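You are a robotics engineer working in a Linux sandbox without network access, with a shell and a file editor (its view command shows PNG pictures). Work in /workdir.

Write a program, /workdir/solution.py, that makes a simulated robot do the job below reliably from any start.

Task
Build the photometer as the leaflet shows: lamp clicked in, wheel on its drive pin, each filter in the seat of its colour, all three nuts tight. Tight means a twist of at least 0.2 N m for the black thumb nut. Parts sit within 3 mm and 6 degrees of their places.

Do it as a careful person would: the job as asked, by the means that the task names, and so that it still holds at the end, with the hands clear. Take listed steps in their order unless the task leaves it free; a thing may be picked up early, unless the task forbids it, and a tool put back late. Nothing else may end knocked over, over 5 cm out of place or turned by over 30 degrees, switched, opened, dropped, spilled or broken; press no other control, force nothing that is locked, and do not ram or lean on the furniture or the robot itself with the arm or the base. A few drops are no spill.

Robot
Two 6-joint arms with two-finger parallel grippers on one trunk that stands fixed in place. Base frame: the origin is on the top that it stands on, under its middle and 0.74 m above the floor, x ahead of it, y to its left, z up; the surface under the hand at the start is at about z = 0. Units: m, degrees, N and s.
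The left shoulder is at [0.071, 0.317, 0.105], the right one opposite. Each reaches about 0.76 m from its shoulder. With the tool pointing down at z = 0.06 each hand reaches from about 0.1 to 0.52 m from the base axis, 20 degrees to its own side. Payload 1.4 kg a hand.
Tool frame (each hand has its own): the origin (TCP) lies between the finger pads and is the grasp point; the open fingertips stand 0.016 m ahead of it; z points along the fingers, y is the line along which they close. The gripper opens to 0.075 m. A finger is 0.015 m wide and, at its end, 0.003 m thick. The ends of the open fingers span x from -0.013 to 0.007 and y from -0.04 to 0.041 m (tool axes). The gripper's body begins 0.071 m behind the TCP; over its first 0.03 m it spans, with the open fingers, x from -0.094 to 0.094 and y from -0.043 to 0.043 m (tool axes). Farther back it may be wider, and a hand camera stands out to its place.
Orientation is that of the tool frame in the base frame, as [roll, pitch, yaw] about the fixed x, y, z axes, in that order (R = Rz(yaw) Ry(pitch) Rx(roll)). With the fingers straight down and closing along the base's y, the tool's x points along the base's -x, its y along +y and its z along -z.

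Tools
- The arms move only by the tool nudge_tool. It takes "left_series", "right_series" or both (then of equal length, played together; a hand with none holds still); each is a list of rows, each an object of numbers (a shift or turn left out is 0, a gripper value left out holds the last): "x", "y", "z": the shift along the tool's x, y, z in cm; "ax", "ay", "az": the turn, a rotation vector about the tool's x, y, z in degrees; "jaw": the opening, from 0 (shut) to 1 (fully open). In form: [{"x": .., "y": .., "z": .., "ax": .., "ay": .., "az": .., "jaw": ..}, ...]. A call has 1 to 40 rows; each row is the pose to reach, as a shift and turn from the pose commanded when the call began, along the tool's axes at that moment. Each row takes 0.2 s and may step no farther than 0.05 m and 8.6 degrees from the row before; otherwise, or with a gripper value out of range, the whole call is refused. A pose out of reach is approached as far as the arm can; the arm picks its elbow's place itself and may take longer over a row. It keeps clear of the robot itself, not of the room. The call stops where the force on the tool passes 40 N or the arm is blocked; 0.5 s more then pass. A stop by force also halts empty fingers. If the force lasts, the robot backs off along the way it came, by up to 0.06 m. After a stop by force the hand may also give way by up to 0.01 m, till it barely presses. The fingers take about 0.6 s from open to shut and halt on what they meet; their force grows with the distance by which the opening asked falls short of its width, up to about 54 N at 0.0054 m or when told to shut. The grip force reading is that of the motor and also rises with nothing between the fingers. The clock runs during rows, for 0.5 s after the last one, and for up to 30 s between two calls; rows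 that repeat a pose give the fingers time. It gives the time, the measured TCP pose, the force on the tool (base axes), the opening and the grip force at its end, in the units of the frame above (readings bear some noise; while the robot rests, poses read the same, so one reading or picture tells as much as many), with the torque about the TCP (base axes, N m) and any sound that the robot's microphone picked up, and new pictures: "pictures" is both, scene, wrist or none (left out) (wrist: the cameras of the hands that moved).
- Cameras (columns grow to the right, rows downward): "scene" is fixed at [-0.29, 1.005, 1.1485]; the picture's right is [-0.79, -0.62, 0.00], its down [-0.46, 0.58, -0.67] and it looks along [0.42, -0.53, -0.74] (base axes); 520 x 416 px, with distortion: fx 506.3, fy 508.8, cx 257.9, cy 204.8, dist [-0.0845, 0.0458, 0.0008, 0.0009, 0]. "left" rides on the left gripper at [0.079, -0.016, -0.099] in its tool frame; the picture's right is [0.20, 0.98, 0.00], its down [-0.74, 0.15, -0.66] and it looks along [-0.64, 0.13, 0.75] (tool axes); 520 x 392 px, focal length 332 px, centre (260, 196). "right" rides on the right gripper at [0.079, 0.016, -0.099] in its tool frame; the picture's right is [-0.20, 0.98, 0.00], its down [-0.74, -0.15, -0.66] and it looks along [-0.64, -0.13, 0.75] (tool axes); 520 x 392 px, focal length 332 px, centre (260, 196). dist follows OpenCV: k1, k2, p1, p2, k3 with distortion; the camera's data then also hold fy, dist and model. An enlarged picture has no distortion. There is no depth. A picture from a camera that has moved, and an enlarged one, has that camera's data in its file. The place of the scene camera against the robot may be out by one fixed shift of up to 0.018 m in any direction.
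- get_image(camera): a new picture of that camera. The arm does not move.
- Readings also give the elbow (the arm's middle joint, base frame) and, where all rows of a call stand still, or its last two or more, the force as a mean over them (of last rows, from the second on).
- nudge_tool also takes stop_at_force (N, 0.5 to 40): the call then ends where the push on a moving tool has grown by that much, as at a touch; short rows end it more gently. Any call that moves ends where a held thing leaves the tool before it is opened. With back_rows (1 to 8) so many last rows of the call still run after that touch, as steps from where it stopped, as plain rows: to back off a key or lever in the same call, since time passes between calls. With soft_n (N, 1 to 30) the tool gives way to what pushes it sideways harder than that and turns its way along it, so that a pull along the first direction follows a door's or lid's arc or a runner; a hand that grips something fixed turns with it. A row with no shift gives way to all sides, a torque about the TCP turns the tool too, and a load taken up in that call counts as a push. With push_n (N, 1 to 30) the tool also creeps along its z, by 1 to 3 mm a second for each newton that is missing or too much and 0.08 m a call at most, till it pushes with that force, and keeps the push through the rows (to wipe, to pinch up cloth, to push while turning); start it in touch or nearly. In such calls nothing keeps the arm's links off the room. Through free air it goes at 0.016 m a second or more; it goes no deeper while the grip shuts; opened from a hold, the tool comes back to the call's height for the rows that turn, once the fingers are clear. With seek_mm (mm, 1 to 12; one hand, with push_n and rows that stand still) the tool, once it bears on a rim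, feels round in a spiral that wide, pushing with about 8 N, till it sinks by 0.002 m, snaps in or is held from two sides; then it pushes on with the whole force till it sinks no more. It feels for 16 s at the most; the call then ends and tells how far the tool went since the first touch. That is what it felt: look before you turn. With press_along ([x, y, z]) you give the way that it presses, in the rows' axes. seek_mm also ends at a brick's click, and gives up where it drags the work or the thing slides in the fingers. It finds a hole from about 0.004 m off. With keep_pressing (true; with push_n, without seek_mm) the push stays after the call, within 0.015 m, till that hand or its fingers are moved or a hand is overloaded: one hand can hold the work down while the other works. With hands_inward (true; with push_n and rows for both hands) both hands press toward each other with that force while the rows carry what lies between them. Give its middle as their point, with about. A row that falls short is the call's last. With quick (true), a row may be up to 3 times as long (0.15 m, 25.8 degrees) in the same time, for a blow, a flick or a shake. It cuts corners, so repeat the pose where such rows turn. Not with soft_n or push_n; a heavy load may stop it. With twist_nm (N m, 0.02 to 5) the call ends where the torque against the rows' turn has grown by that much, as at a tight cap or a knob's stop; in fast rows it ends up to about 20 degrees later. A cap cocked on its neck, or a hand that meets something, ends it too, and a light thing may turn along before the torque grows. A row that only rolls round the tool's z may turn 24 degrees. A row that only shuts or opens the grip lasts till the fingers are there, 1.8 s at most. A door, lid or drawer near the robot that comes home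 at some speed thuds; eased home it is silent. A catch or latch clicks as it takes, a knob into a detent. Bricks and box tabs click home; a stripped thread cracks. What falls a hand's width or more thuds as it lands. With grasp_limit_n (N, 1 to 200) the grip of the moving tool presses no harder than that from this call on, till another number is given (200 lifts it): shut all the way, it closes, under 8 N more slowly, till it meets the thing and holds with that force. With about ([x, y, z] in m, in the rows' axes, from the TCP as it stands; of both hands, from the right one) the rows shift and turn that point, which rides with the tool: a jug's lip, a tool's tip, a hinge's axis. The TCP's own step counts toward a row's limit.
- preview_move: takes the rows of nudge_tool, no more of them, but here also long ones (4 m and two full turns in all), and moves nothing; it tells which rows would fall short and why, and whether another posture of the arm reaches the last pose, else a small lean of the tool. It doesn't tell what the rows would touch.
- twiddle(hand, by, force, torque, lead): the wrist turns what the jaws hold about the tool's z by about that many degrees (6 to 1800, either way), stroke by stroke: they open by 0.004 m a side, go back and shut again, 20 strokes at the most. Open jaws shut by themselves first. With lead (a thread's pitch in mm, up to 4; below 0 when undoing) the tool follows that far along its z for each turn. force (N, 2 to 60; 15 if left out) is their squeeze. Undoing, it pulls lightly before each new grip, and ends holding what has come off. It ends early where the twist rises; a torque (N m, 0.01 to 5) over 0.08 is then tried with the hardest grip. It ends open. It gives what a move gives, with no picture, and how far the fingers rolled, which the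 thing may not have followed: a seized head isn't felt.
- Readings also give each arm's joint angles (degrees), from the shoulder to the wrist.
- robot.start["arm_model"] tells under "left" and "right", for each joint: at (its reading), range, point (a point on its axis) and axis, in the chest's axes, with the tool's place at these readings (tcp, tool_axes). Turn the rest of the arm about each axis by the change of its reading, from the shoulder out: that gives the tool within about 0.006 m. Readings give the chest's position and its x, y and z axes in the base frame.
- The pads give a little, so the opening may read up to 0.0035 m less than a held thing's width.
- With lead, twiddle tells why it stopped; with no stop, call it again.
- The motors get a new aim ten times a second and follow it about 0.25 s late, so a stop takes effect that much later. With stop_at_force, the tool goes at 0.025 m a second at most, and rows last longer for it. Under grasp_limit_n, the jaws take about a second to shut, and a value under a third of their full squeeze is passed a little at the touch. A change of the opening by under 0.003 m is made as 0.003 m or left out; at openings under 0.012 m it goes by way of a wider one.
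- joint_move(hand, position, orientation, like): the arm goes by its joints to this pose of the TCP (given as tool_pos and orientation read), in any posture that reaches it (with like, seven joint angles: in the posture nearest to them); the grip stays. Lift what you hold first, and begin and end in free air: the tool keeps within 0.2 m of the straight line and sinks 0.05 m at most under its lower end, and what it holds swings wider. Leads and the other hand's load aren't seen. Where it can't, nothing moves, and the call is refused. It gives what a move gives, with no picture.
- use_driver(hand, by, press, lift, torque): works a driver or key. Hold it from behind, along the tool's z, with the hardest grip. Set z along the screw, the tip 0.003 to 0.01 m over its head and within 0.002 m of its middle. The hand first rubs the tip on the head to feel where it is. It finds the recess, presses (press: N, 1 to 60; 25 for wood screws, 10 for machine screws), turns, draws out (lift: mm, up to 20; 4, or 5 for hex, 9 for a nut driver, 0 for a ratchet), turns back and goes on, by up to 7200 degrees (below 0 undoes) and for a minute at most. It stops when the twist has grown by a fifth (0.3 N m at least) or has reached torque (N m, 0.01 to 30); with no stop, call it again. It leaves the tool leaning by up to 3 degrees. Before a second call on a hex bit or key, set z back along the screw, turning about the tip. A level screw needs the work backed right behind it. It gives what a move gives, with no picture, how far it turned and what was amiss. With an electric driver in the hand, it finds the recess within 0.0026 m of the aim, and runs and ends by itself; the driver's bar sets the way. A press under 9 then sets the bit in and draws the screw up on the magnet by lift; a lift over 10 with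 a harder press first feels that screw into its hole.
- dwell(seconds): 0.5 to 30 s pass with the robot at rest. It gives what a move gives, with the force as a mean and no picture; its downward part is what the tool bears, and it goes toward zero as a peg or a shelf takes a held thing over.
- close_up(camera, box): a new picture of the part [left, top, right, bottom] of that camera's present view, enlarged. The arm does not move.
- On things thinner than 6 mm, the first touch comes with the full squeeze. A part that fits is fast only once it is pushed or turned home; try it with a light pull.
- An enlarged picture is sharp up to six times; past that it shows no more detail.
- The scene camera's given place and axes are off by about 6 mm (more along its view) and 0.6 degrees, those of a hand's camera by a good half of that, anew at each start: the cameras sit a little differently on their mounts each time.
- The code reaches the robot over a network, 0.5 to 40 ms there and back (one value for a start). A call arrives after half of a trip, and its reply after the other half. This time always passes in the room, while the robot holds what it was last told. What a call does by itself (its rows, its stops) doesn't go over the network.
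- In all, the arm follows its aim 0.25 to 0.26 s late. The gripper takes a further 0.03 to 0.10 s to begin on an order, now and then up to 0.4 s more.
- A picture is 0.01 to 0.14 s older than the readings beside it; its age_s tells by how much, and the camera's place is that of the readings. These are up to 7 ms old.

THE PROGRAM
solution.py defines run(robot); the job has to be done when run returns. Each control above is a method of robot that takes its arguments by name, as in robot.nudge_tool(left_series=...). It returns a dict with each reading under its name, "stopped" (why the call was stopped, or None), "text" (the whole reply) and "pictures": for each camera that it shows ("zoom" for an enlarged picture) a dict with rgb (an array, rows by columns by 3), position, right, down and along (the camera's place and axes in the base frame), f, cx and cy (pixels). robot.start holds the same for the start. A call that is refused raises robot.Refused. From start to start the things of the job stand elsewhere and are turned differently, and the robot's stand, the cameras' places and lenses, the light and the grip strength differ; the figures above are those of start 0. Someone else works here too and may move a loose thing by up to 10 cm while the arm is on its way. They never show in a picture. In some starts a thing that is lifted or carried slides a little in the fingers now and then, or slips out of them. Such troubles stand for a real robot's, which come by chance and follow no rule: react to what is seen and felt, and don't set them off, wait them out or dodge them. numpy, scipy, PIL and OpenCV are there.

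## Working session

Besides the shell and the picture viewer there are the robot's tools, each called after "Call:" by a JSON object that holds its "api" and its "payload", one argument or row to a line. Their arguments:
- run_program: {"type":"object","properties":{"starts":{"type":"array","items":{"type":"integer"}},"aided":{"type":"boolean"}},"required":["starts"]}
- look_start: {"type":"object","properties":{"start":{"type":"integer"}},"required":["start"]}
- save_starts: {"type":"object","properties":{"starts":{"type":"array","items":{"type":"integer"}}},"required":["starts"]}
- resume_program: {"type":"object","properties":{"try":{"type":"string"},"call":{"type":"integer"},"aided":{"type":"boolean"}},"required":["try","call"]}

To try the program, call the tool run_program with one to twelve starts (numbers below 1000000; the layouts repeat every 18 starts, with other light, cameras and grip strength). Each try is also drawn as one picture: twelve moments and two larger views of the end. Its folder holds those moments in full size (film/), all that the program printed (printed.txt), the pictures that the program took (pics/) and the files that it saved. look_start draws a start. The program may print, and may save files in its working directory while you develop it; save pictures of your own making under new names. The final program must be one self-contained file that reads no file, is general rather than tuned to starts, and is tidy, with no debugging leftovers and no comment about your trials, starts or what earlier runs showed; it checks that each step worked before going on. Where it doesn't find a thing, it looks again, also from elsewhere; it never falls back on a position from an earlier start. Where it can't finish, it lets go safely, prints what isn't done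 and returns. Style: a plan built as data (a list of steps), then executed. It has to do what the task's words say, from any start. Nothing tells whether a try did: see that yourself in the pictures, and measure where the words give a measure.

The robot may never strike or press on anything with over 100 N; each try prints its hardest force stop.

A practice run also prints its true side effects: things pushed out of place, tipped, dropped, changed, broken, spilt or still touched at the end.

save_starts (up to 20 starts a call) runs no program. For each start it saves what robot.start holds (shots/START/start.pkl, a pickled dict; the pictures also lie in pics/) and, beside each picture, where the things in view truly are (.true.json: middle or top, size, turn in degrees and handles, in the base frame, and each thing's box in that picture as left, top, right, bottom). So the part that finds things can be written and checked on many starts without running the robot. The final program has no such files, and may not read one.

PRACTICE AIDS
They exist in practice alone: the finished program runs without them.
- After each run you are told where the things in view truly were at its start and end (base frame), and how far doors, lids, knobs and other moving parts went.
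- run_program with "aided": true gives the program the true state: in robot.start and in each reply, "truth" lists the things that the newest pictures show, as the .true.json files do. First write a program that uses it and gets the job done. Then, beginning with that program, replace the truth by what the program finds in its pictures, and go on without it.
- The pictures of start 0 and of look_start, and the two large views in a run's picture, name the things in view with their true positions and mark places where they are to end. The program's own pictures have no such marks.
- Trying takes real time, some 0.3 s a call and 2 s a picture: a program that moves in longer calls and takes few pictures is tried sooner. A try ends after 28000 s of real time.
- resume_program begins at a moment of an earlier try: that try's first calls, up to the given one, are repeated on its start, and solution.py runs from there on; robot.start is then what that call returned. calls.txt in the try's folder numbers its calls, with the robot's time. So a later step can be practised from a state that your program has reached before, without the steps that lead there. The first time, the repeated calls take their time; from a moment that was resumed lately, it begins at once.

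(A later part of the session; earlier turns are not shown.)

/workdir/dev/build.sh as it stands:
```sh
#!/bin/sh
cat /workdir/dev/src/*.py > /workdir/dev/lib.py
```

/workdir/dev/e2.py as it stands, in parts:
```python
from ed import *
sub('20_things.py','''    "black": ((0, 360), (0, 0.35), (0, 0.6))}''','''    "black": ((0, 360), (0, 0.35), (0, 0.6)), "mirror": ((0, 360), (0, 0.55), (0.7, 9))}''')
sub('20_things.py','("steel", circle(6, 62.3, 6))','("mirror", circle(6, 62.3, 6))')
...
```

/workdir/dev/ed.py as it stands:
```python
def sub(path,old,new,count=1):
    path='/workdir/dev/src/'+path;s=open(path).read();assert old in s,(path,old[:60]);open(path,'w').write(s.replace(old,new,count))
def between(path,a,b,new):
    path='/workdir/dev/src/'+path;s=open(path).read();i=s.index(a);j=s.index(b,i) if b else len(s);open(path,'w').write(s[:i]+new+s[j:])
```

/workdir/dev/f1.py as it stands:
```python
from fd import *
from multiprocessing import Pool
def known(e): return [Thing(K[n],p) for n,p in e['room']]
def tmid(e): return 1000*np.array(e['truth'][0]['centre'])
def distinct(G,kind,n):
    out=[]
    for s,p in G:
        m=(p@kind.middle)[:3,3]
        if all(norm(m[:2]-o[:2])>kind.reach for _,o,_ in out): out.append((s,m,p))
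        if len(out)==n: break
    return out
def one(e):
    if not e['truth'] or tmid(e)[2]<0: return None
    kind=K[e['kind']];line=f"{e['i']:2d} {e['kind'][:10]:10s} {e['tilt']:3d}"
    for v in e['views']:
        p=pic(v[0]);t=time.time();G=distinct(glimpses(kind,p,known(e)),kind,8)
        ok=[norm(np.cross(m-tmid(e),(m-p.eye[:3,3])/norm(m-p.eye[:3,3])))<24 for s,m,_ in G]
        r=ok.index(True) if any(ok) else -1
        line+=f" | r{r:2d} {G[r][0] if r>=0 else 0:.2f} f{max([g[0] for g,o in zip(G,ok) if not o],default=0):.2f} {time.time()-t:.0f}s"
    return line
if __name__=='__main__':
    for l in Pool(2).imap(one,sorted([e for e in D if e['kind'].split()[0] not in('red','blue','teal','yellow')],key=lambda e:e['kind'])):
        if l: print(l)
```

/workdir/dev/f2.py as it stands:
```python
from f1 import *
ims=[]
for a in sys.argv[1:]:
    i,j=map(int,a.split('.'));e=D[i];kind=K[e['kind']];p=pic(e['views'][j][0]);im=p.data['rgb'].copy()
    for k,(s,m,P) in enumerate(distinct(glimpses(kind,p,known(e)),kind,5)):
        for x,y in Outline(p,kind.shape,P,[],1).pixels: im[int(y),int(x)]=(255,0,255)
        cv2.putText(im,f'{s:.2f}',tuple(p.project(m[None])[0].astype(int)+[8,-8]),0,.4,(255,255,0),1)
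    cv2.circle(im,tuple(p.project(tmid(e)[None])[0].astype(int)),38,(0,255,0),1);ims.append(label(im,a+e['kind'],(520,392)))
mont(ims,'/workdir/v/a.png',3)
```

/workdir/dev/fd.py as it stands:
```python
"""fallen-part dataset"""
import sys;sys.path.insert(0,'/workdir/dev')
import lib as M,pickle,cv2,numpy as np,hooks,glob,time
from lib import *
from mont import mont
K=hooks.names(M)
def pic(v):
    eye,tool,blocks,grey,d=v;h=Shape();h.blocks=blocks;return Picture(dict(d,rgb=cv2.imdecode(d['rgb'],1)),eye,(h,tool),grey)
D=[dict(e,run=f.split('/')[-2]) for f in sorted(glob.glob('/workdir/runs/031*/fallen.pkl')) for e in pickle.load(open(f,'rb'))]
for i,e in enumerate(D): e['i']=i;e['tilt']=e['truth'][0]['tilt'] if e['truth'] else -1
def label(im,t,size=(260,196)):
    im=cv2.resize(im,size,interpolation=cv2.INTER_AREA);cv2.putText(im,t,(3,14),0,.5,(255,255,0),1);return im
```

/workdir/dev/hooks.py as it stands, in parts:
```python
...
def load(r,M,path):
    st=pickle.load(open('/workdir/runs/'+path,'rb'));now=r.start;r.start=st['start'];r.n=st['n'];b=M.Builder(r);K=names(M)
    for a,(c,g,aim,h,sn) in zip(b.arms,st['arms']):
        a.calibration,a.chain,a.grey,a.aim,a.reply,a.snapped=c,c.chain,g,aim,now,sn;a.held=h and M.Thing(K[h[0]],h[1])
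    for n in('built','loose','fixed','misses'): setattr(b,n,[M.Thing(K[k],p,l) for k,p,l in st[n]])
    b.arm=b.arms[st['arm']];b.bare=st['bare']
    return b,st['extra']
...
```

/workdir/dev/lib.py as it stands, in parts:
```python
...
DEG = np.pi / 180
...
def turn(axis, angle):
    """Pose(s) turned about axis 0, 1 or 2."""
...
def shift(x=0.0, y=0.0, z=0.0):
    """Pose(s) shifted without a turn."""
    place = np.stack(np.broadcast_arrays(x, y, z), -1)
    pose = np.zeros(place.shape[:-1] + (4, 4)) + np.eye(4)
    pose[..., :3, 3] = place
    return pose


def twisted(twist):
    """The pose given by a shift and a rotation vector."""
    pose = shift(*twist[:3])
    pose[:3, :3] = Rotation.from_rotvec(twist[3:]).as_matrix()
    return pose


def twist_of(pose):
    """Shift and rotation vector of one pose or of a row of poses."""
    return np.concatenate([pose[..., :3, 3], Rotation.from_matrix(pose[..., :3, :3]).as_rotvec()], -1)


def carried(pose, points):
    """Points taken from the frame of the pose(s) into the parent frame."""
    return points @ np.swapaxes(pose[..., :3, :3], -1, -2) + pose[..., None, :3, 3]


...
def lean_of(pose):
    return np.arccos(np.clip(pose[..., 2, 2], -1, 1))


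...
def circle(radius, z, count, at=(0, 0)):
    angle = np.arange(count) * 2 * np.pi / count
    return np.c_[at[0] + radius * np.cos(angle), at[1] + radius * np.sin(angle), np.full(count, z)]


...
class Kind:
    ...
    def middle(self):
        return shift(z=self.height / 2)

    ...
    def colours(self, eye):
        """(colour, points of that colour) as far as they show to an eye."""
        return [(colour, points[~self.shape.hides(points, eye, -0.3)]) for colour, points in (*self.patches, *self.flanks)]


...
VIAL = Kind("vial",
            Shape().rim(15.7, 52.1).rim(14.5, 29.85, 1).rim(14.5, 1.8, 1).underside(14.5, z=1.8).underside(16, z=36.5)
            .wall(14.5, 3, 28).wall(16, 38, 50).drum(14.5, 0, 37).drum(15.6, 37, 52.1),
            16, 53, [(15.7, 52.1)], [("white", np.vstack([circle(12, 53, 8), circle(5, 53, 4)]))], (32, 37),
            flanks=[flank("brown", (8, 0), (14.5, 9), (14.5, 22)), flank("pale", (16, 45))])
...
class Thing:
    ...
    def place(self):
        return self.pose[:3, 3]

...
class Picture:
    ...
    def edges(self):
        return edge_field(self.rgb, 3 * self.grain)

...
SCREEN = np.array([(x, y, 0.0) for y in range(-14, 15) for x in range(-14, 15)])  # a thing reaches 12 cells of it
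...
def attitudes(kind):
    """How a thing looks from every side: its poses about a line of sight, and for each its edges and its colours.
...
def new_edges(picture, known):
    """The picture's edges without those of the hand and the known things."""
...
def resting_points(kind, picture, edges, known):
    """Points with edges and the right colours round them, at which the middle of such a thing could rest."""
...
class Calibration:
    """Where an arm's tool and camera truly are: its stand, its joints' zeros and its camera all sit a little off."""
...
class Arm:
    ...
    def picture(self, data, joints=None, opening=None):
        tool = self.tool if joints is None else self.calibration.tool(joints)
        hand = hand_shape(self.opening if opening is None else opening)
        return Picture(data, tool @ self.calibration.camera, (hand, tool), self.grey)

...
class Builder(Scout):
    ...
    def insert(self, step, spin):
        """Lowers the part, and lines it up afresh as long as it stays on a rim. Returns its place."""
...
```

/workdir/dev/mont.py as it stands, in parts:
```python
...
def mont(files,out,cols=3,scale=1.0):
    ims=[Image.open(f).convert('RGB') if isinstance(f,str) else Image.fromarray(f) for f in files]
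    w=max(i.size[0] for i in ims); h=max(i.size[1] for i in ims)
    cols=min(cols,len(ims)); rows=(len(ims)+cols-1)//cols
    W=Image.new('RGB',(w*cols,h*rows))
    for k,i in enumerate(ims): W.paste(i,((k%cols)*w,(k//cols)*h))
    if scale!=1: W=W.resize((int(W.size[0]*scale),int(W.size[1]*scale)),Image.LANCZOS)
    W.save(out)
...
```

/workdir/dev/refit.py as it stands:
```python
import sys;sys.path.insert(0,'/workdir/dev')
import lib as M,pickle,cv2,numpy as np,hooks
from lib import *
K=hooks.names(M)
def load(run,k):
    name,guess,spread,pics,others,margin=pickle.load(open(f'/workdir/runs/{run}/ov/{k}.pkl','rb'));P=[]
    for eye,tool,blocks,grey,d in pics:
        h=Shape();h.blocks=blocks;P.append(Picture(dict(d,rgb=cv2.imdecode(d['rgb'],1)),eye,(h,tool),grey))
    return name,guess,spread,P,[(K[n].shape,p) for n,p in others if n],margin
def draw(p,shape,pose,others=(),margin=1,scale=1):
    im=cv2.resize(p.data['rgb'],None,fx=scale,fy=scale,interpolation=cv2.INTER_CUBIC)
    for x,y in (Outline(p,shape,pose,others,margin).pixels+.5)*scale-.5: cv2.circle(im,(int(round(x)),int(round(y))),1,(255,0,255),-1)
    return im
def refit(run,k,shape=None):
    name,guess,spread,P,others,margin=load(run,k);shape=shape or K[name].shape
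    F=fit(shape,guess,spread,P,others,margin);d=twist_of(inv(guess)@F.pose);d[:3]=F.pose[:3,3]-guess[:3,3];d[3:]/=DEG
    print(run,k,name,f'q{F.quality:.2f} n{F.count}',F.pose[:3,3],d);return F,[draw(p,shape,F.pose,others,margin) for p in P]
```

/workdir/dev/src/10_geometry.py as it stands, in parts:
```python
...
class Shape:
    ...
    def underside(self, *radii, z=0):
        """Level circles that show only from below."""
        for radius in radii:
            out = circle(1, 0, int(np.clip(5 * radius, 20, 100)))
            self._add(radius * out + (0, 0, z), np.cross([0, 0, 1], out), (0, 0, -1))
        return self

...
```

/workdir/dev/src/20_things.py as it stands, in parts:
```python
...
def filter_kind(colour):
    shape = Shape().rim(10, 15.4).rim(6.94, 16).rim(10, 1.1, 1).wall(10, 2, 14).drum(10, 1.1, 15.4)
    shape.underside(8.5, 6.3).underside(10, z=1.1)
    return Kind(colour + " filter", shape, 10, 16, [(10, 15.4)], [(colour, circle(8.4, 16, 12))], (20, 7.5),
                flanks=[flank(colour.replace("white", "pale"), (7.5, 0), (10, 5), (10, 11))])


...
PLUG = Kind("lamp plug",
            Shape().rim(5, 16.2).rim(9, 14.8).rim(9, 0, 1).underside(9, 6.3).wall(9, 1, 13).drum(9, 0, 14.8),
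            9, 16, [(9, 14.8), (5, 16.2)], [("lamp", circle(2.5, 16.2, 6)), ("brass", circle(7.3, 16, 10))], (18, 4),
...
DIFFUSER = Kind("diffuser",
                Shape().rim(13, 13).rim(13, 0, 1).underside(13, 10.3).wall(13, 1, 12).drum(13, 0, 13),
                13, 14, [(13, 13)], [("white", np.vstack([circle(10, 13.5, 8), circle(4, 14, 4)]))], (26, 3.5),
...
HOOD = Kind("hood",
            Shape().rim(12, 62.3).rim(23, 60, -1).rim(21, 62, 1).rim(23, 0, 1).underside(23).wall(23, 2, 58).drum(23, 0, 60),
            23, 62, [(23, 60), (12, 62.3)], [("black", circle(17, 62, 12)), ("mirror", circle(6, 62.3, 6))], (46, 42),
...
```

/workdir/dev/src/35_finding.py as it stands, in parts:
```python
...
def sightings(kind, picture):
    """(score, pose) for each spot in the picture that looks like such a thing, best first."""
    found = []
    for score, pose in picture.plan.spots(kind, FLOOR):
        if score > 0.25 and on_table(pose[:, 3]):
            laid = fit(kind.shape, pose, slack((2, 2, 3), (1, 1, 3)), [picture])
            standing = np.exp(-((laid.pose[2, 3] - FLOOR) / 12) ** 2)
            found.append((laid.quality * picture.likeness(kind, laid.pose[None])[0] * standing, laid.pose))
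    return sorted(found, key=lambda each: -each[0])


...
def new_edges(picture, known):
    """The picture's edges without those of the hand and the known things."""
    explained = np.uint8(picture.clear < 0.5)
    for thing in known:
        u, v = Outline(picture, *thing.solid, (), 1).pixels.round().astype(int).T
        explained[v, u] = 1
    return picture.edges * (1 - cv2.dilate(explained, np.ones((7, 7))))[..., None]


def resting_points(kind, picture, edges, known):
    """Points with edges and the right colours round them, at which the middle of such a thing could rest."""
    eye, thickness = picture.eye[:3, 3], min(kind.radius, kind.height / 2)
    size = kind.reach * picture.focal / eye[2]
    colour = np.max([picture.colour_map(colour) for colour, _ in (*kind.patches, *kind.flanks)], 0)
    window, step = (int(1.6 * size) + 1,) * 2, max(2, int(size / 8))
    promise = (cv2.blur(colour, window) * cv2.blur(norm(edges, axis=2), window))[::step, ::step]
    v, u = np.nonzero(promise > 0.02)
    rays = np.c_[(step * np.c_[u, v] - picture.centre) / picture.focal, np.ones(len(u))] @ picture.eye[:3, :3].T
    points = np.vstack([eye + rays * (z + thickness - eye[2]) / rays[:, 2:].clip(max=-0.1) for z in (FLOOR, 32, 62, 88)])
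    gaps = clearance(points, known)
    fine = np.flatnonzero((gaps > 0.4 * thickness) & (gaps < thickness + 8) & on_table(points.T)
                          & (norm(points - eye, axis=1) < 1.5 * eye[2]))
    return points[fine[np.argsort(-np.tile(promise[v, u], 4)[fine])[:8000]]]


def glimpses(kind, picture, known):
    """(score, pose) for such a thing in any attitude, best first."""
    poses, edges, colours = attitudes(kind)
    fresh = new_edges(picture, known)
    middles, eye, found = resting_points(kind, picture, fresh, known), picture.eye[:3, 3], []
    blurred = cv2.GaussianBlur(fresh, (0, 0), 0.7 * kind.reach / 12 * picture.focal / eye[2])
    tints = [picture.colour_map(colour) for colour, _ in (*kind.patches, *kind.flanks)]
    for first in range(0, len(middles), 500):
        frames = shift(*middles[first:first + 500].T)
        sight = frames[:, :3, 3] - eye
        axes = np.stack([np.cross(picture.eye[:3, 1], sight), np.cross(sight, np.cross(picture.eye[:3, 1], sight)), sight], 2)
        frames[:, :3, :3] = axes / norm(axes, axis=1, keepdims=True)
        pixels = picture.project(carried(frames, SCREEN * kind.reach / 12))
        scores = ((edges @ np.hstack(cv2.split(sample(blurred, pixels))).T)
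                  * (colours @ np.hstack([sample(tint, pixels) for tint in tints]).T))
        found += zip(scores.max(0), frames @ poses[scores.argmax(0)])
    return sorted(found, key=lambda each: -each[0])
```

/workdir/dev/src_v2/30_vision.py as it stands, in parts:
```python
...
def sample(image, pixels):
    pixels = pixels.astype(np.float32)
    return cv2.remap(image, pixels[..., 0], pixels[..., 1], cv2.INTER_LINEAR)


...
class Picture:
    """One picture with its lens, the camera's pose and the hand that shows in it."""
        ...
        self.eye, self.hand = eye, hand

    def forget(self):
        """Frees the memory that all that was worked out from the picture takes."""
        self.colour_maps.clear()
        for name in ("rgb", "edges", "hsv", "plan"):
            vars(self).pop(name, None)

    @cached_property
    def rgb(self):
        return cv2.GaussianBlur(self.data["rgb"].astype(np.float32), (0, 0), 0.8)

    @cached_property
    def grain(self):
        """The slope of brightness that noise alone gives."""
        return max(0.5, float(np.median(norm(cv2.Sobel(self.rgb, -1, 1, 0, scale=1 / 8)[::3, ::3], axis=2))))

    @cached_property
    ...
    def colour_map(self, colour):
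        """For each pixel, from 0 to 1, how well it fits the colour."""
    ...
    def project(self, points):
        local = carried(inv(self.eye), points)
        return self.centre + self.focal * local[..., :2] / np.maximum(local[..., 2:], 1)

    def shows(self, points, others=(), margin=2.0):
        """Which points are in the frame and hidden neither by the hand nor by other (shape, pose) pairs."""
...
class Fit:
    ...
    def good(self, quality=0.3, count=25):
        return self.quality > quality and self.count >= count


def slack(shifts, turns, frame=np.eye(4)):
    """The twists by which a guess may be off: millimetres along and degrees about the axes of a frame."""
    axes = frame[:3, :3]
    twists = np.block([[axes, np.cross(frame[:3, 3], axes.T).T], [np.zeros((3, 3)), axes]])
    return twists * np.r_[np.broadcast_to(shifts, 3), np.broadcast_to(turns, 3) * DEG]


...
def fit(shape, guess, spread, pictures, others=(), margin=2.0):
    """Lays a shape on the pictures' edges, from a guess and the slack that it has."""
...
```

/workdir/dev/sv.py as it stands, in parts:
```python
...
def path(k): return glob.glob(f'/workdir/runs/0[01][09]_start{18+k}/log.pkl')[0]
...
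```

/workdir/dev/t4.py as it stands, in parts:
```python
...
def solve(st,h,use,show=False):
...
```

```bash
cd /workdir/dev; cat > /tmp/e.py <<'EOF'
import sys;sys.path.insert(0,'/workdir/dev')
from ed import *
F='35_finding.py'
sub(F,'''    return sorted(found, key=lambda each: -each[0])
''','''    return sorted(found, key=lambda each: -each[0])
''')
between(F,'        found += zip(scores.max(0)',None,'''        found += zip(scores.max(0), middles[first:], frames @ poses[scores.argmax(0)])
    best = []
    for each in sorted(found, key=lambda each: -each[0]):
        if len(best) < 3 and all(norm((each[1] - other[1])[:2]) > kind.reach for other in best):
            best.append(each)
    return [(score, pose) for score, _, pose in best]


def matched(kind, pose, pictures, others):
    """(score, pose) of a thing that is laid on each of the pictures, starting from a rough pose."""
    for error in (4, 1.5):
        spread = slack(error, np.array([1.5, 1.5, 1.5 if kind.period else 0.01]) * error, kind.middle)
        fits = [fit(kind.shape, pose, spread, [picture], others, 1) for picture in pictures]
        certainty, pull = inv(spread @ spread.T) / 10, np.zeros(6)
        for laid in fits:
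            if laid.good(0.1):
                weights = Calibration.weights(laid, 1, 1) * laid.quality ** 2
                certainty += weights.T @ weights
                pull += weights.T @ weights @ twist_of(inv(pose) @ laid.pose)
        pose = pose @ twisted(np.linalg.solve(certainty, pull))
    scores = [laid.quality * picture.tint(kind, laid.pose) for laid, picture in zip(fits, pictures)]
    return np.average(scores, weights=[laid.count + 1 for laid in fits]), pose
''')
sub('30_vision.py','''    @cached_property
    def plan(self):''','''    def tint(self, kind, pose):
        """From 0 to 1, how well the picture has the colours of a thing in any attitude."""
        shares = []
        for colour, points in kind.colours((inv(pose) @ self.eye)[:3, 3]):
            points = carried(pose, points)
            points = points[self.shows(points)]
            if len(points):
                shares += list(sample(self.colour_map(colour), self.project(points)[None])[0])
        return np.sum(shares) / (len(shares) + 1)

    @cached_property
    def plan(self):''')
EOF
python /tmp/e.py; sh build.sh; cat > f3.py <<'EOF'
from f1 import *
def one(e):
    if not e['truth'] or tmid(e)[2]<0 or len(e['views'])<2: return None
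    kind=K[e['kind']];P=[pic(v[1]) for v in e['views']];t=time.time();kn=[k for k in known(e) if norm(k.place[:2]-tmid(e)[:2])<200]
    G=[g for p in P for _,g in glimpses(kind,p,kn)[:1]];fl=kind.middle@turn(0,np.pi)@inv(kind.middle)
    if not kind.period: G+=[g@fl for g in G]
    R=sorted([matched(kind,g,P,[k.solid for k in kn]) for g in G],key=lambda r:-r[0]);s,B=R[0]
    riv=max([r[0] for r in R if r[1][:3,2]@B[:3,2]<0],default=0)
    return e['i'],B,f"{e['i']:2d} {e['kind'][:10]:10s} true {e['tilt']:3d} got {lean_of(B)/DEG:3.0f} s{s:.2f} flip {riv:.2f} d{(B@kind.middle)[:3,3]-tmid(e)} {time.time()-t:.0f}s"
if __name__=='__main__':
    out={}
    for l in Pool(2).imap(one,sorted([e for e in D if len(sys.argv)<2 or any(a in e['kind'] for a in sys.argv[1:])],key=lambda e:e['kind'].split()[-1])):
        if l: print(l[2]);out[l[0]]=l[1]
    import os
    old=pickle.load(open('fposes.pkl','rb')) if os.path.exists('fposes.pkl') else {};pickle.dump({**old,**out},open('fposes.pkl','wb'))
EOF
OMP_NUM_THREADS=1 python f3.py
```

```text
27 bridge     true   7 got   7 s0.83 flip 0.16 d[-0.2  7.1  3.2] 1s
41 bridge     true   0 got   0 s0.88 flip 0.00 d[5.6 1.6 1.1] 2s
54 bridge     true  24 got  25 s0.46 flip 0.28 d[-11.8   7.3  16.3] 1s
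 4 diffuser   true 180 got 179 s0.85 flip 0.82 d[-13.1   1.6   4.2] 3s
18 diffuser   true  87 got  86 s0.70 flip 0.50 d[-0.3  3.3  2.4] 2s
46 diffuser   true 180 got   0 s0.87 flip 0.82 d[-10.7   4.9   3.1] 3s
 3 white filt true 180 got 180 s0.79 flip 0.70 d[-12.1  -0.2   2.4] 3s
 7 red filter true 180 got 179 s0.71 flip 0.65 d[-11.9  -0.9   2.4] 2s
10 teal filte true   0 got   0 s0.93 flip 0.74 d[-12.6  -0.7   2.3] 2s
11 yellow fil true   0 got   0 s0.89 flip 0.65 d[-12.2  -1.2   1. ] 3s
17 white filt true   0 got   1 s0.94 flip 0.70 d[0.2 5.5 3.4] 2s
21 red filter true   0 got   0 s0.92 flip 0.64 d[ 0.4  3.7 -0.2] 3s
22 blue filte true  90 got  90 s0.70 flip 0.57 d[0.8 5.4 2.6] 2s
25 teal filte true   0 got   1 s0.81 flip 0.61 d[-0.5  6.6  2.3] 2s
26 yellow fil true   0 got   0 s0.85 flip 0.64 d[0.2 2.9 2. ] 3s
31 white filt true   0 got   0 s0.91 flip 0.66 d[5.4 4.4 1.3] 3s
35 red filter true 180 got 179 s0.72 flip 0.62 d[4.9 4.  2.6] 2s
36 blue filte true  90 got  89 s0.70 flip 0.49 d[3.4 7.1 2.9] 2s
39 teal filte true   0 got   1 s0.94 flip 0.72 d[3.3 6.5 3.1] 2s
40 yellow fil true   0 got   0 s0.77 flip 0.61 d[4.4 2.5 1.3] 3s
48 red filter true  90 got  91 s0.58 flip 0.54 d[-6.3  2.1  1.7] 2s
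49 blue filte true  90 got  90 s0.67 flip 0.49 d[-12.1   7.4   2.7] 2s
52 teal filte true   0 got   0 s0.85 flip 0.61 d[-7.9  1.8  1.3] 2s
 0 hood       true  90 got  90 s0.85 flip 0.70 d[-11.4  -2.3   1.5] 2s
14 hood       true  89 got  90 s0.83 flip 0.53 d[0.8 5.5 0.8] 3s
28 hood       true  90 got  90 s0.76 flip 0.46 d[ 5.1  3.6 -0.2] 2s
43 hood       true  90 got  89 s0.61 flip 0.57 d[-7.6  4.   0.2] 3s
 6 thumb nut  true 180 got 175 s0.51 flip 0.39 d[-13.8   1.6   3.9] 2s
 9 thumb nut  true  90 got  88 s0.65 flip 0.29 d[-12.1  -1.5   1.5] 2s
 5 lamp plug  true 180 got 180 s0.58 flip 0.39 d[-12.6  -0.8   2.2] 2s
33 lamp plug  true   0 got   0 s0.71 flip 0.54 d[4.1 1.8 1.5] 2s
 2 spacer     true  90 got  90 s0.77 flip 0.64 d[-12.8   1.    0.8] 2s
 8 spacer     true 111 got 111 s0.78 flip 0.63 d[-13.8   0.6   2.3] 2s
16 spacer     true  90 got  90 s0.65 flip 0.63 d[0.8 3.9 0.5] 2s
23 spacer     true  90 got  90 s0.68 flip 0.68 d[0.5 3.3 1.4] 1s
30 spacer     true  90 got  90 s0.74 flip 0.70 d[4.5 3.2 0.3] 2s
37 spacer     true  90 got  90 s0.80 flip 0.66 d[5.7 3.5 1.1] 2s
45 spacer     true  90 got  89 s0.68 flip 0.67 d[-14.1   6.6   2.9] 2s
50 spacer     true  90 got  88 s0.65 flip 0.60 d[-8.3  6.1  2.5] 2s
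 1 vial       true   0 got   0 s0.62 flip 0.14 d[-12.9   0.1   0.4] 2s
15 vial       true  88 got 161 s0.25 flip 0.07 d[-11.6  11.1   0.2] 2s
29 vial       true  88 got 157 s0.30 flip 0.09 d[21.8  5.8 -0. ] 2s
44 vial       true  88 got  35 s0.19 flip 0.18 d[-13.9  -5.9  -2. ] 2s
13 wheel      true   0 got   1 s0.93 flip 0.05 d[-12.2  -0.3   2. ] 5s
42 wheel      true   7 got   7 s0.88 flip 0.00 d[5.4 6.3 2.8] 5s
55 wheel      true   0 got   1 s0.89 flip 0.10 d[-10.9   8.4   3.1] 4s/workdir/dev/lib.py:143: RuntimeWarning: divide by zero encountered in scalar divide
  angle = np.arctan2(away[1], away[0]) + side * np.arccos(min(1, radius / norm(away)))
```

```bash
cd /workdir/dev; cat > f4.py <<'EOF'
from f1 import *
from refit import draw
FP=pickle.load(open('fposes.pkl','rb'));ims=[]
for i in map(int,sys.argv[1:]):
    e=D[i];kind=K[e['kind']]
    for v in e['views']:
        p=pic(v[1]);F=fit(kind.shape,FP[i],slack(1.5,2,kind.middle),[p],[],1);ims.append(label(draw(p,kind.shape,F.pose),f'{i} q{F.quality:.2f} t{p.tint(kind,F.pose):.2f}',(390,294)))
mont(ims,'/workdir/v/a.png',3)
EOF
python f4.py 15 44 43 54 2>/dev/null; python - <<'EOF' 2>/dev/null
import sys;sys.path.insert(0,'/workdir/dev')
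from f1 import *
FP=pickle.load(open('/workdir/dev/fposes.pkl','rb'))
# radial edge strength on the underside plane
for ids,zs in (((4,),(0,)),((5,),(0,)),((6,9),(0,5)),((3,7,35,22,49),(0,1.1)),((14,28,0),(0,))):
  for z in zs:
    acc=[]
    for i in ids:
        e=D[i];kind=K[e['kind']]
        for v in e['views']:
            p=pic(v[1]);F=fit(kind.shape,FP[i],slack(1.5,2,kind.middle),[p],[],1);eye=(inv(F.pose)@p.eye)[:3,3]
            if eye[2]/norm(eye)>-.3 or F.quality<.5: continue
            rs=np.arange(2,kind.radius+1.5,.1);I=np.array([sample(p.rgb,p.project(carried(F.pose,circle(r,z,90)))[None])[0] for r in rs])
            g=norm(np.gradient(I,axis=0),axis=2);acc.append(np.mean(g/(g+np.percentile(g,85)),1))
    a=np.mean(acc,0);print(kind.name,z,len(acc),[(round(rs[k],1),round(float(a[k]),2)) for k in range(1,len(a)-1) if a[k]==a[max(0,k-3):k+4].max() and a[k]>.3])
EOF
```

```text
diffuser 0 3 [(np.float64(9.2), 0.49), (np.float64(9.8), 0.44), (np.float64(10.5), 0.73), (np.float64(13.0), 0.92)]
lamp plug 0 2 [(np.float64(4.4), 0.31), (np.float64(5.1), 0.32), (np.float64(6.4), 0.68), (np.float64(9.0), 0.68)]
thumb nut 0 4 [(np.float64(4.3), 0.41)]
thumb nut 5 4 [(np.float64(13.4), 0.44)]
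blue filter 0 9 [(np.float64(6.4), 0.76), (np.float64(8.7), 0.59), (np.float64(9.9), 0.41)]
blue filter 1.1 9 [(np.float64(4.8), 0.3), (np.float64(5.3), 0.31), (np.float64(6.4), 0.44), (np.float64(9.9), 0.72)]
hood 0 1 [(np.float64(17.7), 0.3), (np.float64(18.7), 0.32), (np.float64(20.5), 0.6), (np.float64(23.0), 0.81)]
```

View /workdir/v/a.png

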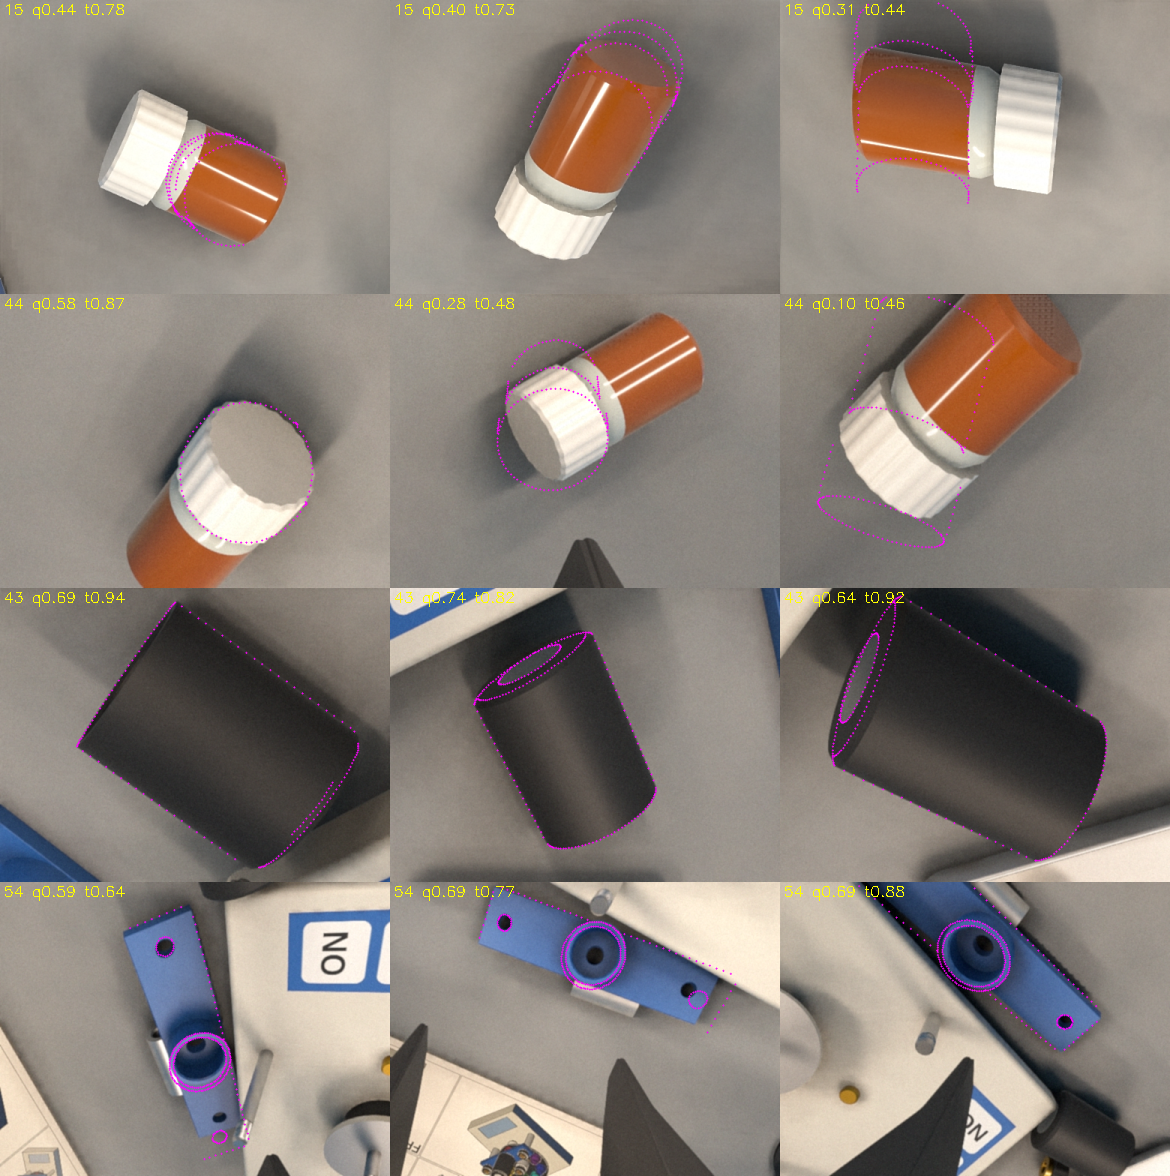

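```bash
cd /workdir/dev; cat > a_.py <<'EOF'
from f1 import *
from refit import draw
ims=[]
for i in (15,44):
  e=D[i];kind=VIAL;p=pic(e['views'][0][1]);A=attitudes(kind)
  R=[]
  for yaw in range(0,360,20):
    g=shift(*tmid(e))@turn(2,yaw*DEG)@turn(0,88*DEG)@inv(kind.middle);F=fit(kind.shape,g,slack(6,8,kind.middle),[p],[],1);R.append((F.quality,yaw,F.pose))
  q,yaw,P=max(R,key=lambda r:r[0]);print(q,yaw,p.tint(kind,P),(P@kind.middle)[:3,3]);ims.append(draw(p,kind.shape,P))
  kn=known(e);pts=resting_points(kind,p,new_edges(p,kn),kn);print(len(pts),norm(pts-(P@kind.middle)[:3,3],axis=1).min(),[(round(s,2),round(lean_of(g)/DEG),(g@kind.middle)[:3,3]) for s,g in glimpses(kind,p,kn)])
  ims.append(np.uint8(255*np.dstack([p.colour_map(c) for c in('brown','pale','white')])))
mont(ims,'/workdir/v/a.png',4,.7)
EOF
python a_.py 2>&1 | grep -v Warn
```

```text
0.831672881512729 40 0.74412435 [172.7 164.4  16.5]
942 2.088719169134503 [(np.float32(0.24), 154, array([159.8, 172.9,  18. ])), (np.float32(0.17), 23, array([185.3, 153.2,  18. ])), (np.float32(0.05), 19, array([174.1, 199.9,  18. ]))]
0.7839181118357303 20 0.7777108 [303.  585.1  20.4]
431 2.407143891705691 [(np.float32(0.25), 40, array([303.8, 569.7,  18. ])), (np.float32(0.06), 40, array([338.3, 570.3,  18. ])), (np.float32(0.06), 129, array([302.9, 602.7,  18. ]))]
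```

View /workdir/v/a.png

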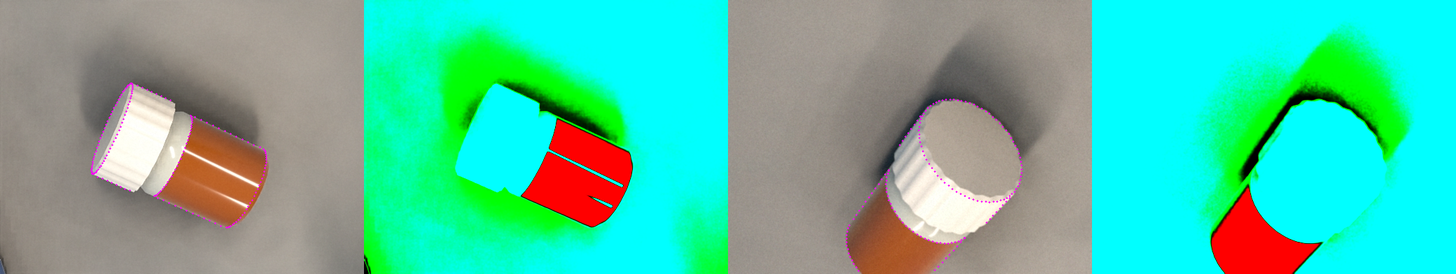

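```bash
cd /workdir/dev; cat > /tmp/e.py <<'EOF'
import sys;sys.path.insert(0,'/workdir/dev')
from ed import *
F='35_finding.py'
sub('30_vision.py','''    @cached_property
    def rgb(self):''','''    def shrunk(self, factor):
        data = {name: self.data[name] * factor for name in ("f", "cx", "cy")}
        data["rgb"] = cv2.resize(self.data["rgb"], None, fx=factor, fy=factor, interpolation=cv2.INTER_AREA)
        return Picture(data, self.eye, self.hand, self.grey)

    @cached_property
    def rgb(self):''')
between(F,'    size = kind.reach * picture.focal','    rays =','''    colour = np.max([picture.colour_map(colour) for colour, _ in (*kind.patches, *kind.flanks)], 0)
    promise = (cv2.blur(colour, (27, 27)) * cv2.blur(norm(edges, axis=2), (27, 27)))[::2, ::2]
    v, u = np.nonzero(promise > 0.02)
''')
sub(F,'(step * np.c_[u, v]','(2 * np.c_[u, v]')
sub(F,'''    fresh = new_edges(picture, known)
''','''    picture = picture.shrunk(min(1, 20 * picture.eye[2, 3] / picture.focal / kind.reach))
    fresh = new_edges(picture, known)
''')
sub(F,'(0, 0), 0.7 * kind.reach / 12 * picture.focal / eye[2])','(0, 0), 0.9)')
sub(F,'np.ones((7, 7))','np.ones((5, 5))')
sub(F,'''    scores = [laid.quality * picture.tint(kind, laid.pose) for laid, picture in zip(fits, pictures)]
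    return np.average(scores, weights=[laid.count + 1 for laid in fits]), pose
''','''    qualities = [laid.quality * picture.tint(kind, laid.pose) ** 0.5 for laid, picture in zip(fits, pictures)]
    counts = [laid.count + 1 for laid in fits]
    return Fit(pose, np.average(qualities, weights=counts), sum(counts))
''')
T='20_things.py'
sub(T,'underside(8.5, 6.3)','underside(8.7, 6.4)');sub(T,'underside(9, 6.3)','underside(9, 6.4)');sub(T,'underside(13, 10.3)','underside(13, 10.5)');sub(T,'underside(23)','underside(23, 20.5)')
sub('10_geometry.py','min(1, radius / norm(away))','radius / max(radius, norm(away))')
EOF
python /tmp/e.py; sh build.sh; python - <<'EOF'
s=open('f3.py').read()
a=s.index("    R=sorted(");b=s.index("    return e['i']")
s=s[:a]+"""    ev=lambda f:(f.quality-.5)*f.count**.5
    R=sorted([matched(kind,g,P,[k.solid for k in kn]) for g in G],key=lambda f:-ev(f));s,B=R[0].quality,R[0].pose
    riv=next((f for f in R if f.pose[:3,2]@B[:3,2]<0),Fit(B))
"""+s[b:].replace("s{s:.2f} flip {riv:.2f}","s{s:.2f}/{ev(R[0]):.1f} flip {riv.quality:.2f}/{ev(riv):.1f}").replace(" d{(B@kind.middle)[:3,3]-tmid(e)} {time.time()-t:.0f}s"," dz{((B@kind.middle)[:3,3]-tmid(e))[2]:.0f}")
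open('f3.py','w').write(s)
EOF
OMP_NUM_THREADS=1 python f3.py | paste - - | column -t -s$'\t';OMP_NUM_THREADS=1 python f1.py | grep -v 'wheel\|plug'
```

```text
27 bridge       7 | r 0 0.17 f0.07 0s | r 0 0.60 f0.23 0s | r-1 0.00 f0.30 0s
41 bridge       0 | r 0 0.41 f0.14 0s | r 0 0.46 f0.19 0s | r 0 0.42 f0.18 0s
54 bridge      24 | r 2 0.07 f0.12 0s | r-1 0.00 f0.27 0s | r 0 0.32 f0.15 0s
 4 diffuser   180 | r 0 0.89 f0.00 1s | r 0 0.83 f0.00 1s | r 0 0.89 f0.53 1s
18 diffuser    87 | r 0 0.67 f0.56 1s | r-1 0.00 f0.42 1s | r 0 0.61 f0.40 1s
32 diffuser     0
46 diffuser   180 | r 0 0.82 f0.60 1s | r 0 0.76 f0.37 1s | r 0 0.75 f0.50 1s
 0 hood        90 | r 0 0.67 f0.27 1s | r 0 0.73 f0.47 0s | r 0 0.28 f0.27 0s
14 hood        89 | r 0 0.35 f0.30 0s | r 0 0.63 f0.58 0s | r 0 0.64 f0.50 1s
28 hood        90 | r 0 0.46 f0.22 0s | r 0 0.44 f0.15 0s | r 0 0.31 f0.24 0s
43 hood        90 | r 0 0.48 f0.23 0s | r 0 0.57 f0.23 0s | r 0 0.37 f0.20 0s
 2 spacer      90 | r 1 0.58 f0.67 1s | r-1 0.00 f0.43 1s | r 0 0.60 f0.43 0s
 8 spacer     111 | r 0 0.54 f0.43 0s | r 0 0.61 f0.48 1s | r 0 0.51 f0.49 1s
16 spacer      90 | r 0 0.49 f0.46 1s | r-1 0.00 f0.65 1s | r-1 0.00 f0.42 0s
23 spacer      90 | r 1 0.49 f0.68 1s | r-1 0.00 f0.68 0s | r 2 0.35 f0.60 0s
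30 spacer      90 | r 2 0.48 f0.49 1s | r 0 0.58 f0.45 1s | r 1 0.53 f0.57 1s
37 spacer      90 | r 2 0.56 f0.63 1s | r 0 0.52 f0.52 1s | r 2 0.39 f0.42 0s
45 spacer      90 | r 0 0.64 f0.44 1s | r 0 0.57 f0.36 0s | r 0 0.66 f0.49 1s
50 spacer      90 | r-1 0.00 f0.43 0s | r 1 0.46 f0.51 1s | r-1 0.00 f0.57 1s
 6 thumb nut  180 | r 0 0.42 f0.25 1s | r 0 0.62 f0.22 1s | r-1 0.00 f0.22 0s
 9 thumb nut   90 | r 0 0.62 f0.27 1s | r-1 0.00 f0.39 1s | r-1 0.00 f0.33 1s
 1 vial         0 | r 0 0.81 f0.28 1s | r 0 0.37 f0.26 1s | r 0 0.71 f0.30 1s
15 vial        88 | r 0 0.49 f0.25 1s | r 0 0.56 f0.27 0s | r 0 0.57 f0.45 0s
29 vial        88 | r 0 0.57 f0.23 0s | r 0 0.53 f0.22 0s | r 0 0.53 f0.30 1s
44 vial        88 | r 0 0.73 f0.37 0s | r 0 0.58 f0.36 1s | r 0 0.57 f0.25 0s
 3 white filt 180 | r 0 0.67 f0.49 1s | r 0 0.65 f0.52 1s | r 0 0.79 f0.62 1s
17 white filt   0 | r 0 0.76 f0.53 1s | r-1 0.00 f0.50 1s | r 0 0.85 f0.57 1s
31 white filt   0 | r 0 0.81 f0.54 1s | r 0 0.57 f0.51 1s | r 0 0.83 f0.59 1sbash: column: command not found
```

```bash
cd /workdir/dev; OMP_NUM_THREADS=1 python f3.py 2>&1| sed 's/  */ /g' | paste - - ; sed -i 's/,kind,5))/,kind,3))/' f2.py; python f2.py 2.0 2.1 16.1 23.0 23.1 37.0 50.2 30.2 14.1
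```

```text
27 bridge true 7 got 7 s0.88/9.8 flip 0.38/-2.0 dz4	41 bridge true 0 got 0 s0.92/12.3 flip 0.00/-0.0 dz1
54 bridge true 24 got 66 s0.51/0.3 flip 0.00/-0.0 dz0	 4 diffuser true 180 got 179 s0.92/10.2 flip 0.90/7.2 dz4
18 diffuser true 87 got 54 s0.38/-2.2 flip 0.32/-4.1 dz-4	46 diffuser true 180 got 180 s0.90/9.4 flip 0.92/7.3 dz2
 3 white filt true 180 got 180 s0.89/9.2 flip 0.72/4.1 dz2	 7 red filter true 180 got 180 s0.84/8.0 flip 0.70/3.6 dz2
10 teal filte true 0 got 0 s0.95/8.7 flip 0.76/6.3 dz2	11 yellow fil true 0 got 0 s0.94/8.3 flip 0.69/4.5 dz1
17 white filt true 0 got 1 s0.96/8.8 flip 0.74/5.8 dz3	21 red filter true 0 got 0 s0.94/8.2 flip 0.67/4.0 dz-0
22 blue filte true 90 got 90 s0.73/4.9 flip 0.61/2.4 dz2	25 teal filte true 0 got 1 s0.89/7.1 flip 0.65/3.5 dz2
26 yellow fil true 0 got 0 s0.91/7.8 flip 0.68/4.4 dz2	31 white filt true 0 got 0 s0.93/8.1 flip 0.68/4.2 dz1
35 red filter true 180 got 179 s0.84/7.4 flip 0.66/2.7 dz2	36 blue filte true 90 got 89 s0.75/4.6 flip 0.56/1.3 dz3
39 teal filte true 0 got 1 s0.96/8.5 flip 0.76/6.0 dz3	40 yellow fil true 0 got 1 s0.85/6.6 flip 0.68/4.3 dz1
48 red filter true 90 got 90 s0.63/2.7 flip 0.59/1.7 dz2	49 blue filte true 90 got 90 s0.70/3.8 flip 0.53/0.5 dz3
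52 teal filte true 0 got 0 s0.88/7.3 flip 0.64/3.3 dz1	 0 hood true 90 got 90 s0.87/9.9 flip 0.61/2.7 dz2
14 hood true 89 got 90 s0.82/9.1 flip 0.55/1.3 dz1	28 hood true 90 got 90 s0.79/7.6 flip 0.40/-2.7 dz-0
43 hood true 90 got 89 s0.64/3.7 flip 0.57/1.9 dz0	 6 thumb nut true 180 got 175 s0.54/0.8 flip 0.48/-0.3 dz4
 9 thumb nut true 90 got 88 s0.68/3.6 flip 0.36/-2.6 dz1	 5 lamp plug true 180 got 180 s0.66/3.1 flip 0.52/0.4 dz2
33 lamp plug true 0 got 0 s0.82/5.6 flip 0.64/2.8 dz2	 2 spacer true 90 got 89 s0.79/5.6 flip 0.73/4.2 dz1
 8 spacer true 111 got 111 s0.82/6.1 flip 0.82/5.3 dz2	16 spacer true 90 got 90 s0.67/3.0 flip 0.26/-4.1 dz0
23 spacer true 90 got 92 s0.66/2.5 flip 0.53/0.4 dz2	30 spacer true 90 got 90 s0.76/5.2 flip 0.75/4.9 dz0
37 spacer true 90 got 100 s0.61/2.2 flip 0.51/0.2 dz3	45 spacer true 90 got 91 s0.72/4.4 flip 0.69/3.4 dz3
50 spacer true 90 got 90 s0.68/3.0 flip 0.62/2.0 dz1	 1 vial true 0 got 0 s0.67/3.4 flip 0.26/-5.2 dz0
15 vial true 88 got 22 s0.23/-5.8 flip 0.22/-7.1 dz-9	29 vial true 88 got 155 s0.35/-3.9 flip 0.20/-6.4 dz2
44 vial true 88 got 36 s0.37/-2.7 flip 0.24/-6.5 dz-5	13 wheel true 0 got 1 s0.93/23.4 flip 0.09/-13.9 dz2
42 wheel true 7 got 7 s0.89/20.5 flip 0.06/-19.6 dz3	55 wheel true 0 got 1 s0.90/20.9 flip 0.12/-13.0 dz3
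```

View /workdir/v/a.png

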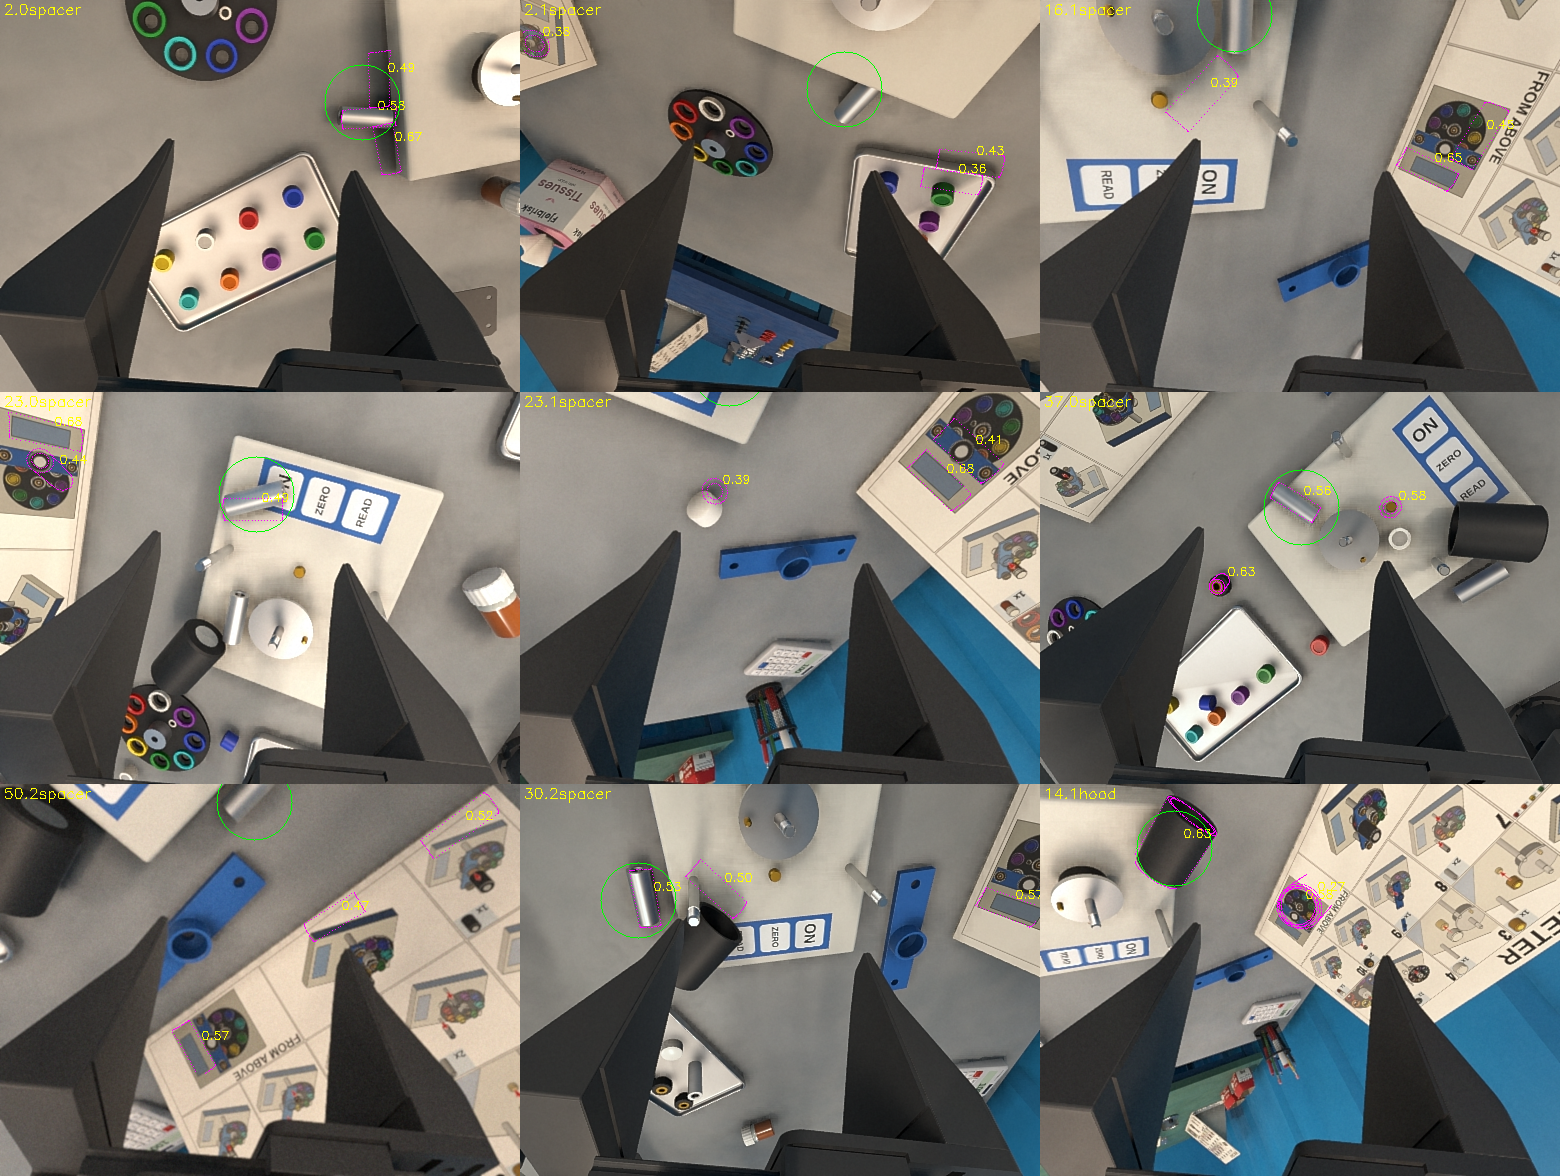

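```bash
cd /workdir/dev; cat > a_.py <<'EOF'
from f1 import *
from refit import draw
ims=[]
for i,yaw in ((15,40),):
  e=D[i];kind=VIAL;p=pic(e['views'][0][1]);poses,edges,colours=attitudes(kind)
  g=shift(*tmid(e))@turn(2,yaw*DEG)@turn(0,88*DEG)@inv(kind.middle);P=fit(kind.shape,g,slack(6,8,kind.middle),[p],[],1).pose
  for p in (p,pic(e['views'][0][0])):
    p=p.shrunk(min(1,20*p.eye[2,3]/p.focal/kind.reach));fresh=cv2.GaussianBlur(new_edges(p,known(e)),(0,0),.9);print(p.size,p.grain)
    F=P@kind.middle;s=F[:3,3]-p.eye[:3,3];A=np.c_[np.cross(p.eye[:3,1],s),np.cross(s,np.cross(p.eye[:3,1],s)),s];F[:3,:3]=A/norm(A,axis=0)
    px=p.project(carried(F[None],SCREEN*kind.reach/12));E=edges@np.hstack(cv2.split(sample(fresh,px))).T;C=colours@np.hstack([sample(p.colour_map(c),px) for c,_ in(*kind.patches,*kind.flanks)]).T
    k=((F@poses)[:,:3,2]@P[:3,2]).argmax();print(k,E[k],C[k],E.max(),(E*C).max(),(E*C).argmax())
    ims+=[cv2.resize(np.uint8(x),(290,290),interpolation=0) for x in(sample(p.rgb,px).reshape(29,29,3),np.dstack([128+127*sample(fresh,px).reshape(29,29,2),np.full((29,29),128)]),np.dstack([*(128+6000*edges[k].toarray().reshape(2,29,29)).clip(0,255),np.full((29,29),128)]))]
mont(ims,'/workdir/v/a.png',6,.7)
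EOF
python a_.py 2>&1 | grep -v Warn
```

```text
[83 63] 1.2727985382080078
228 [0.5] [0.8] 0.5449214 0.44673932 228
[277 209] 1.0974265336990356
228 [0.5] [0.7] 0.5274205 0.3774679 228
```

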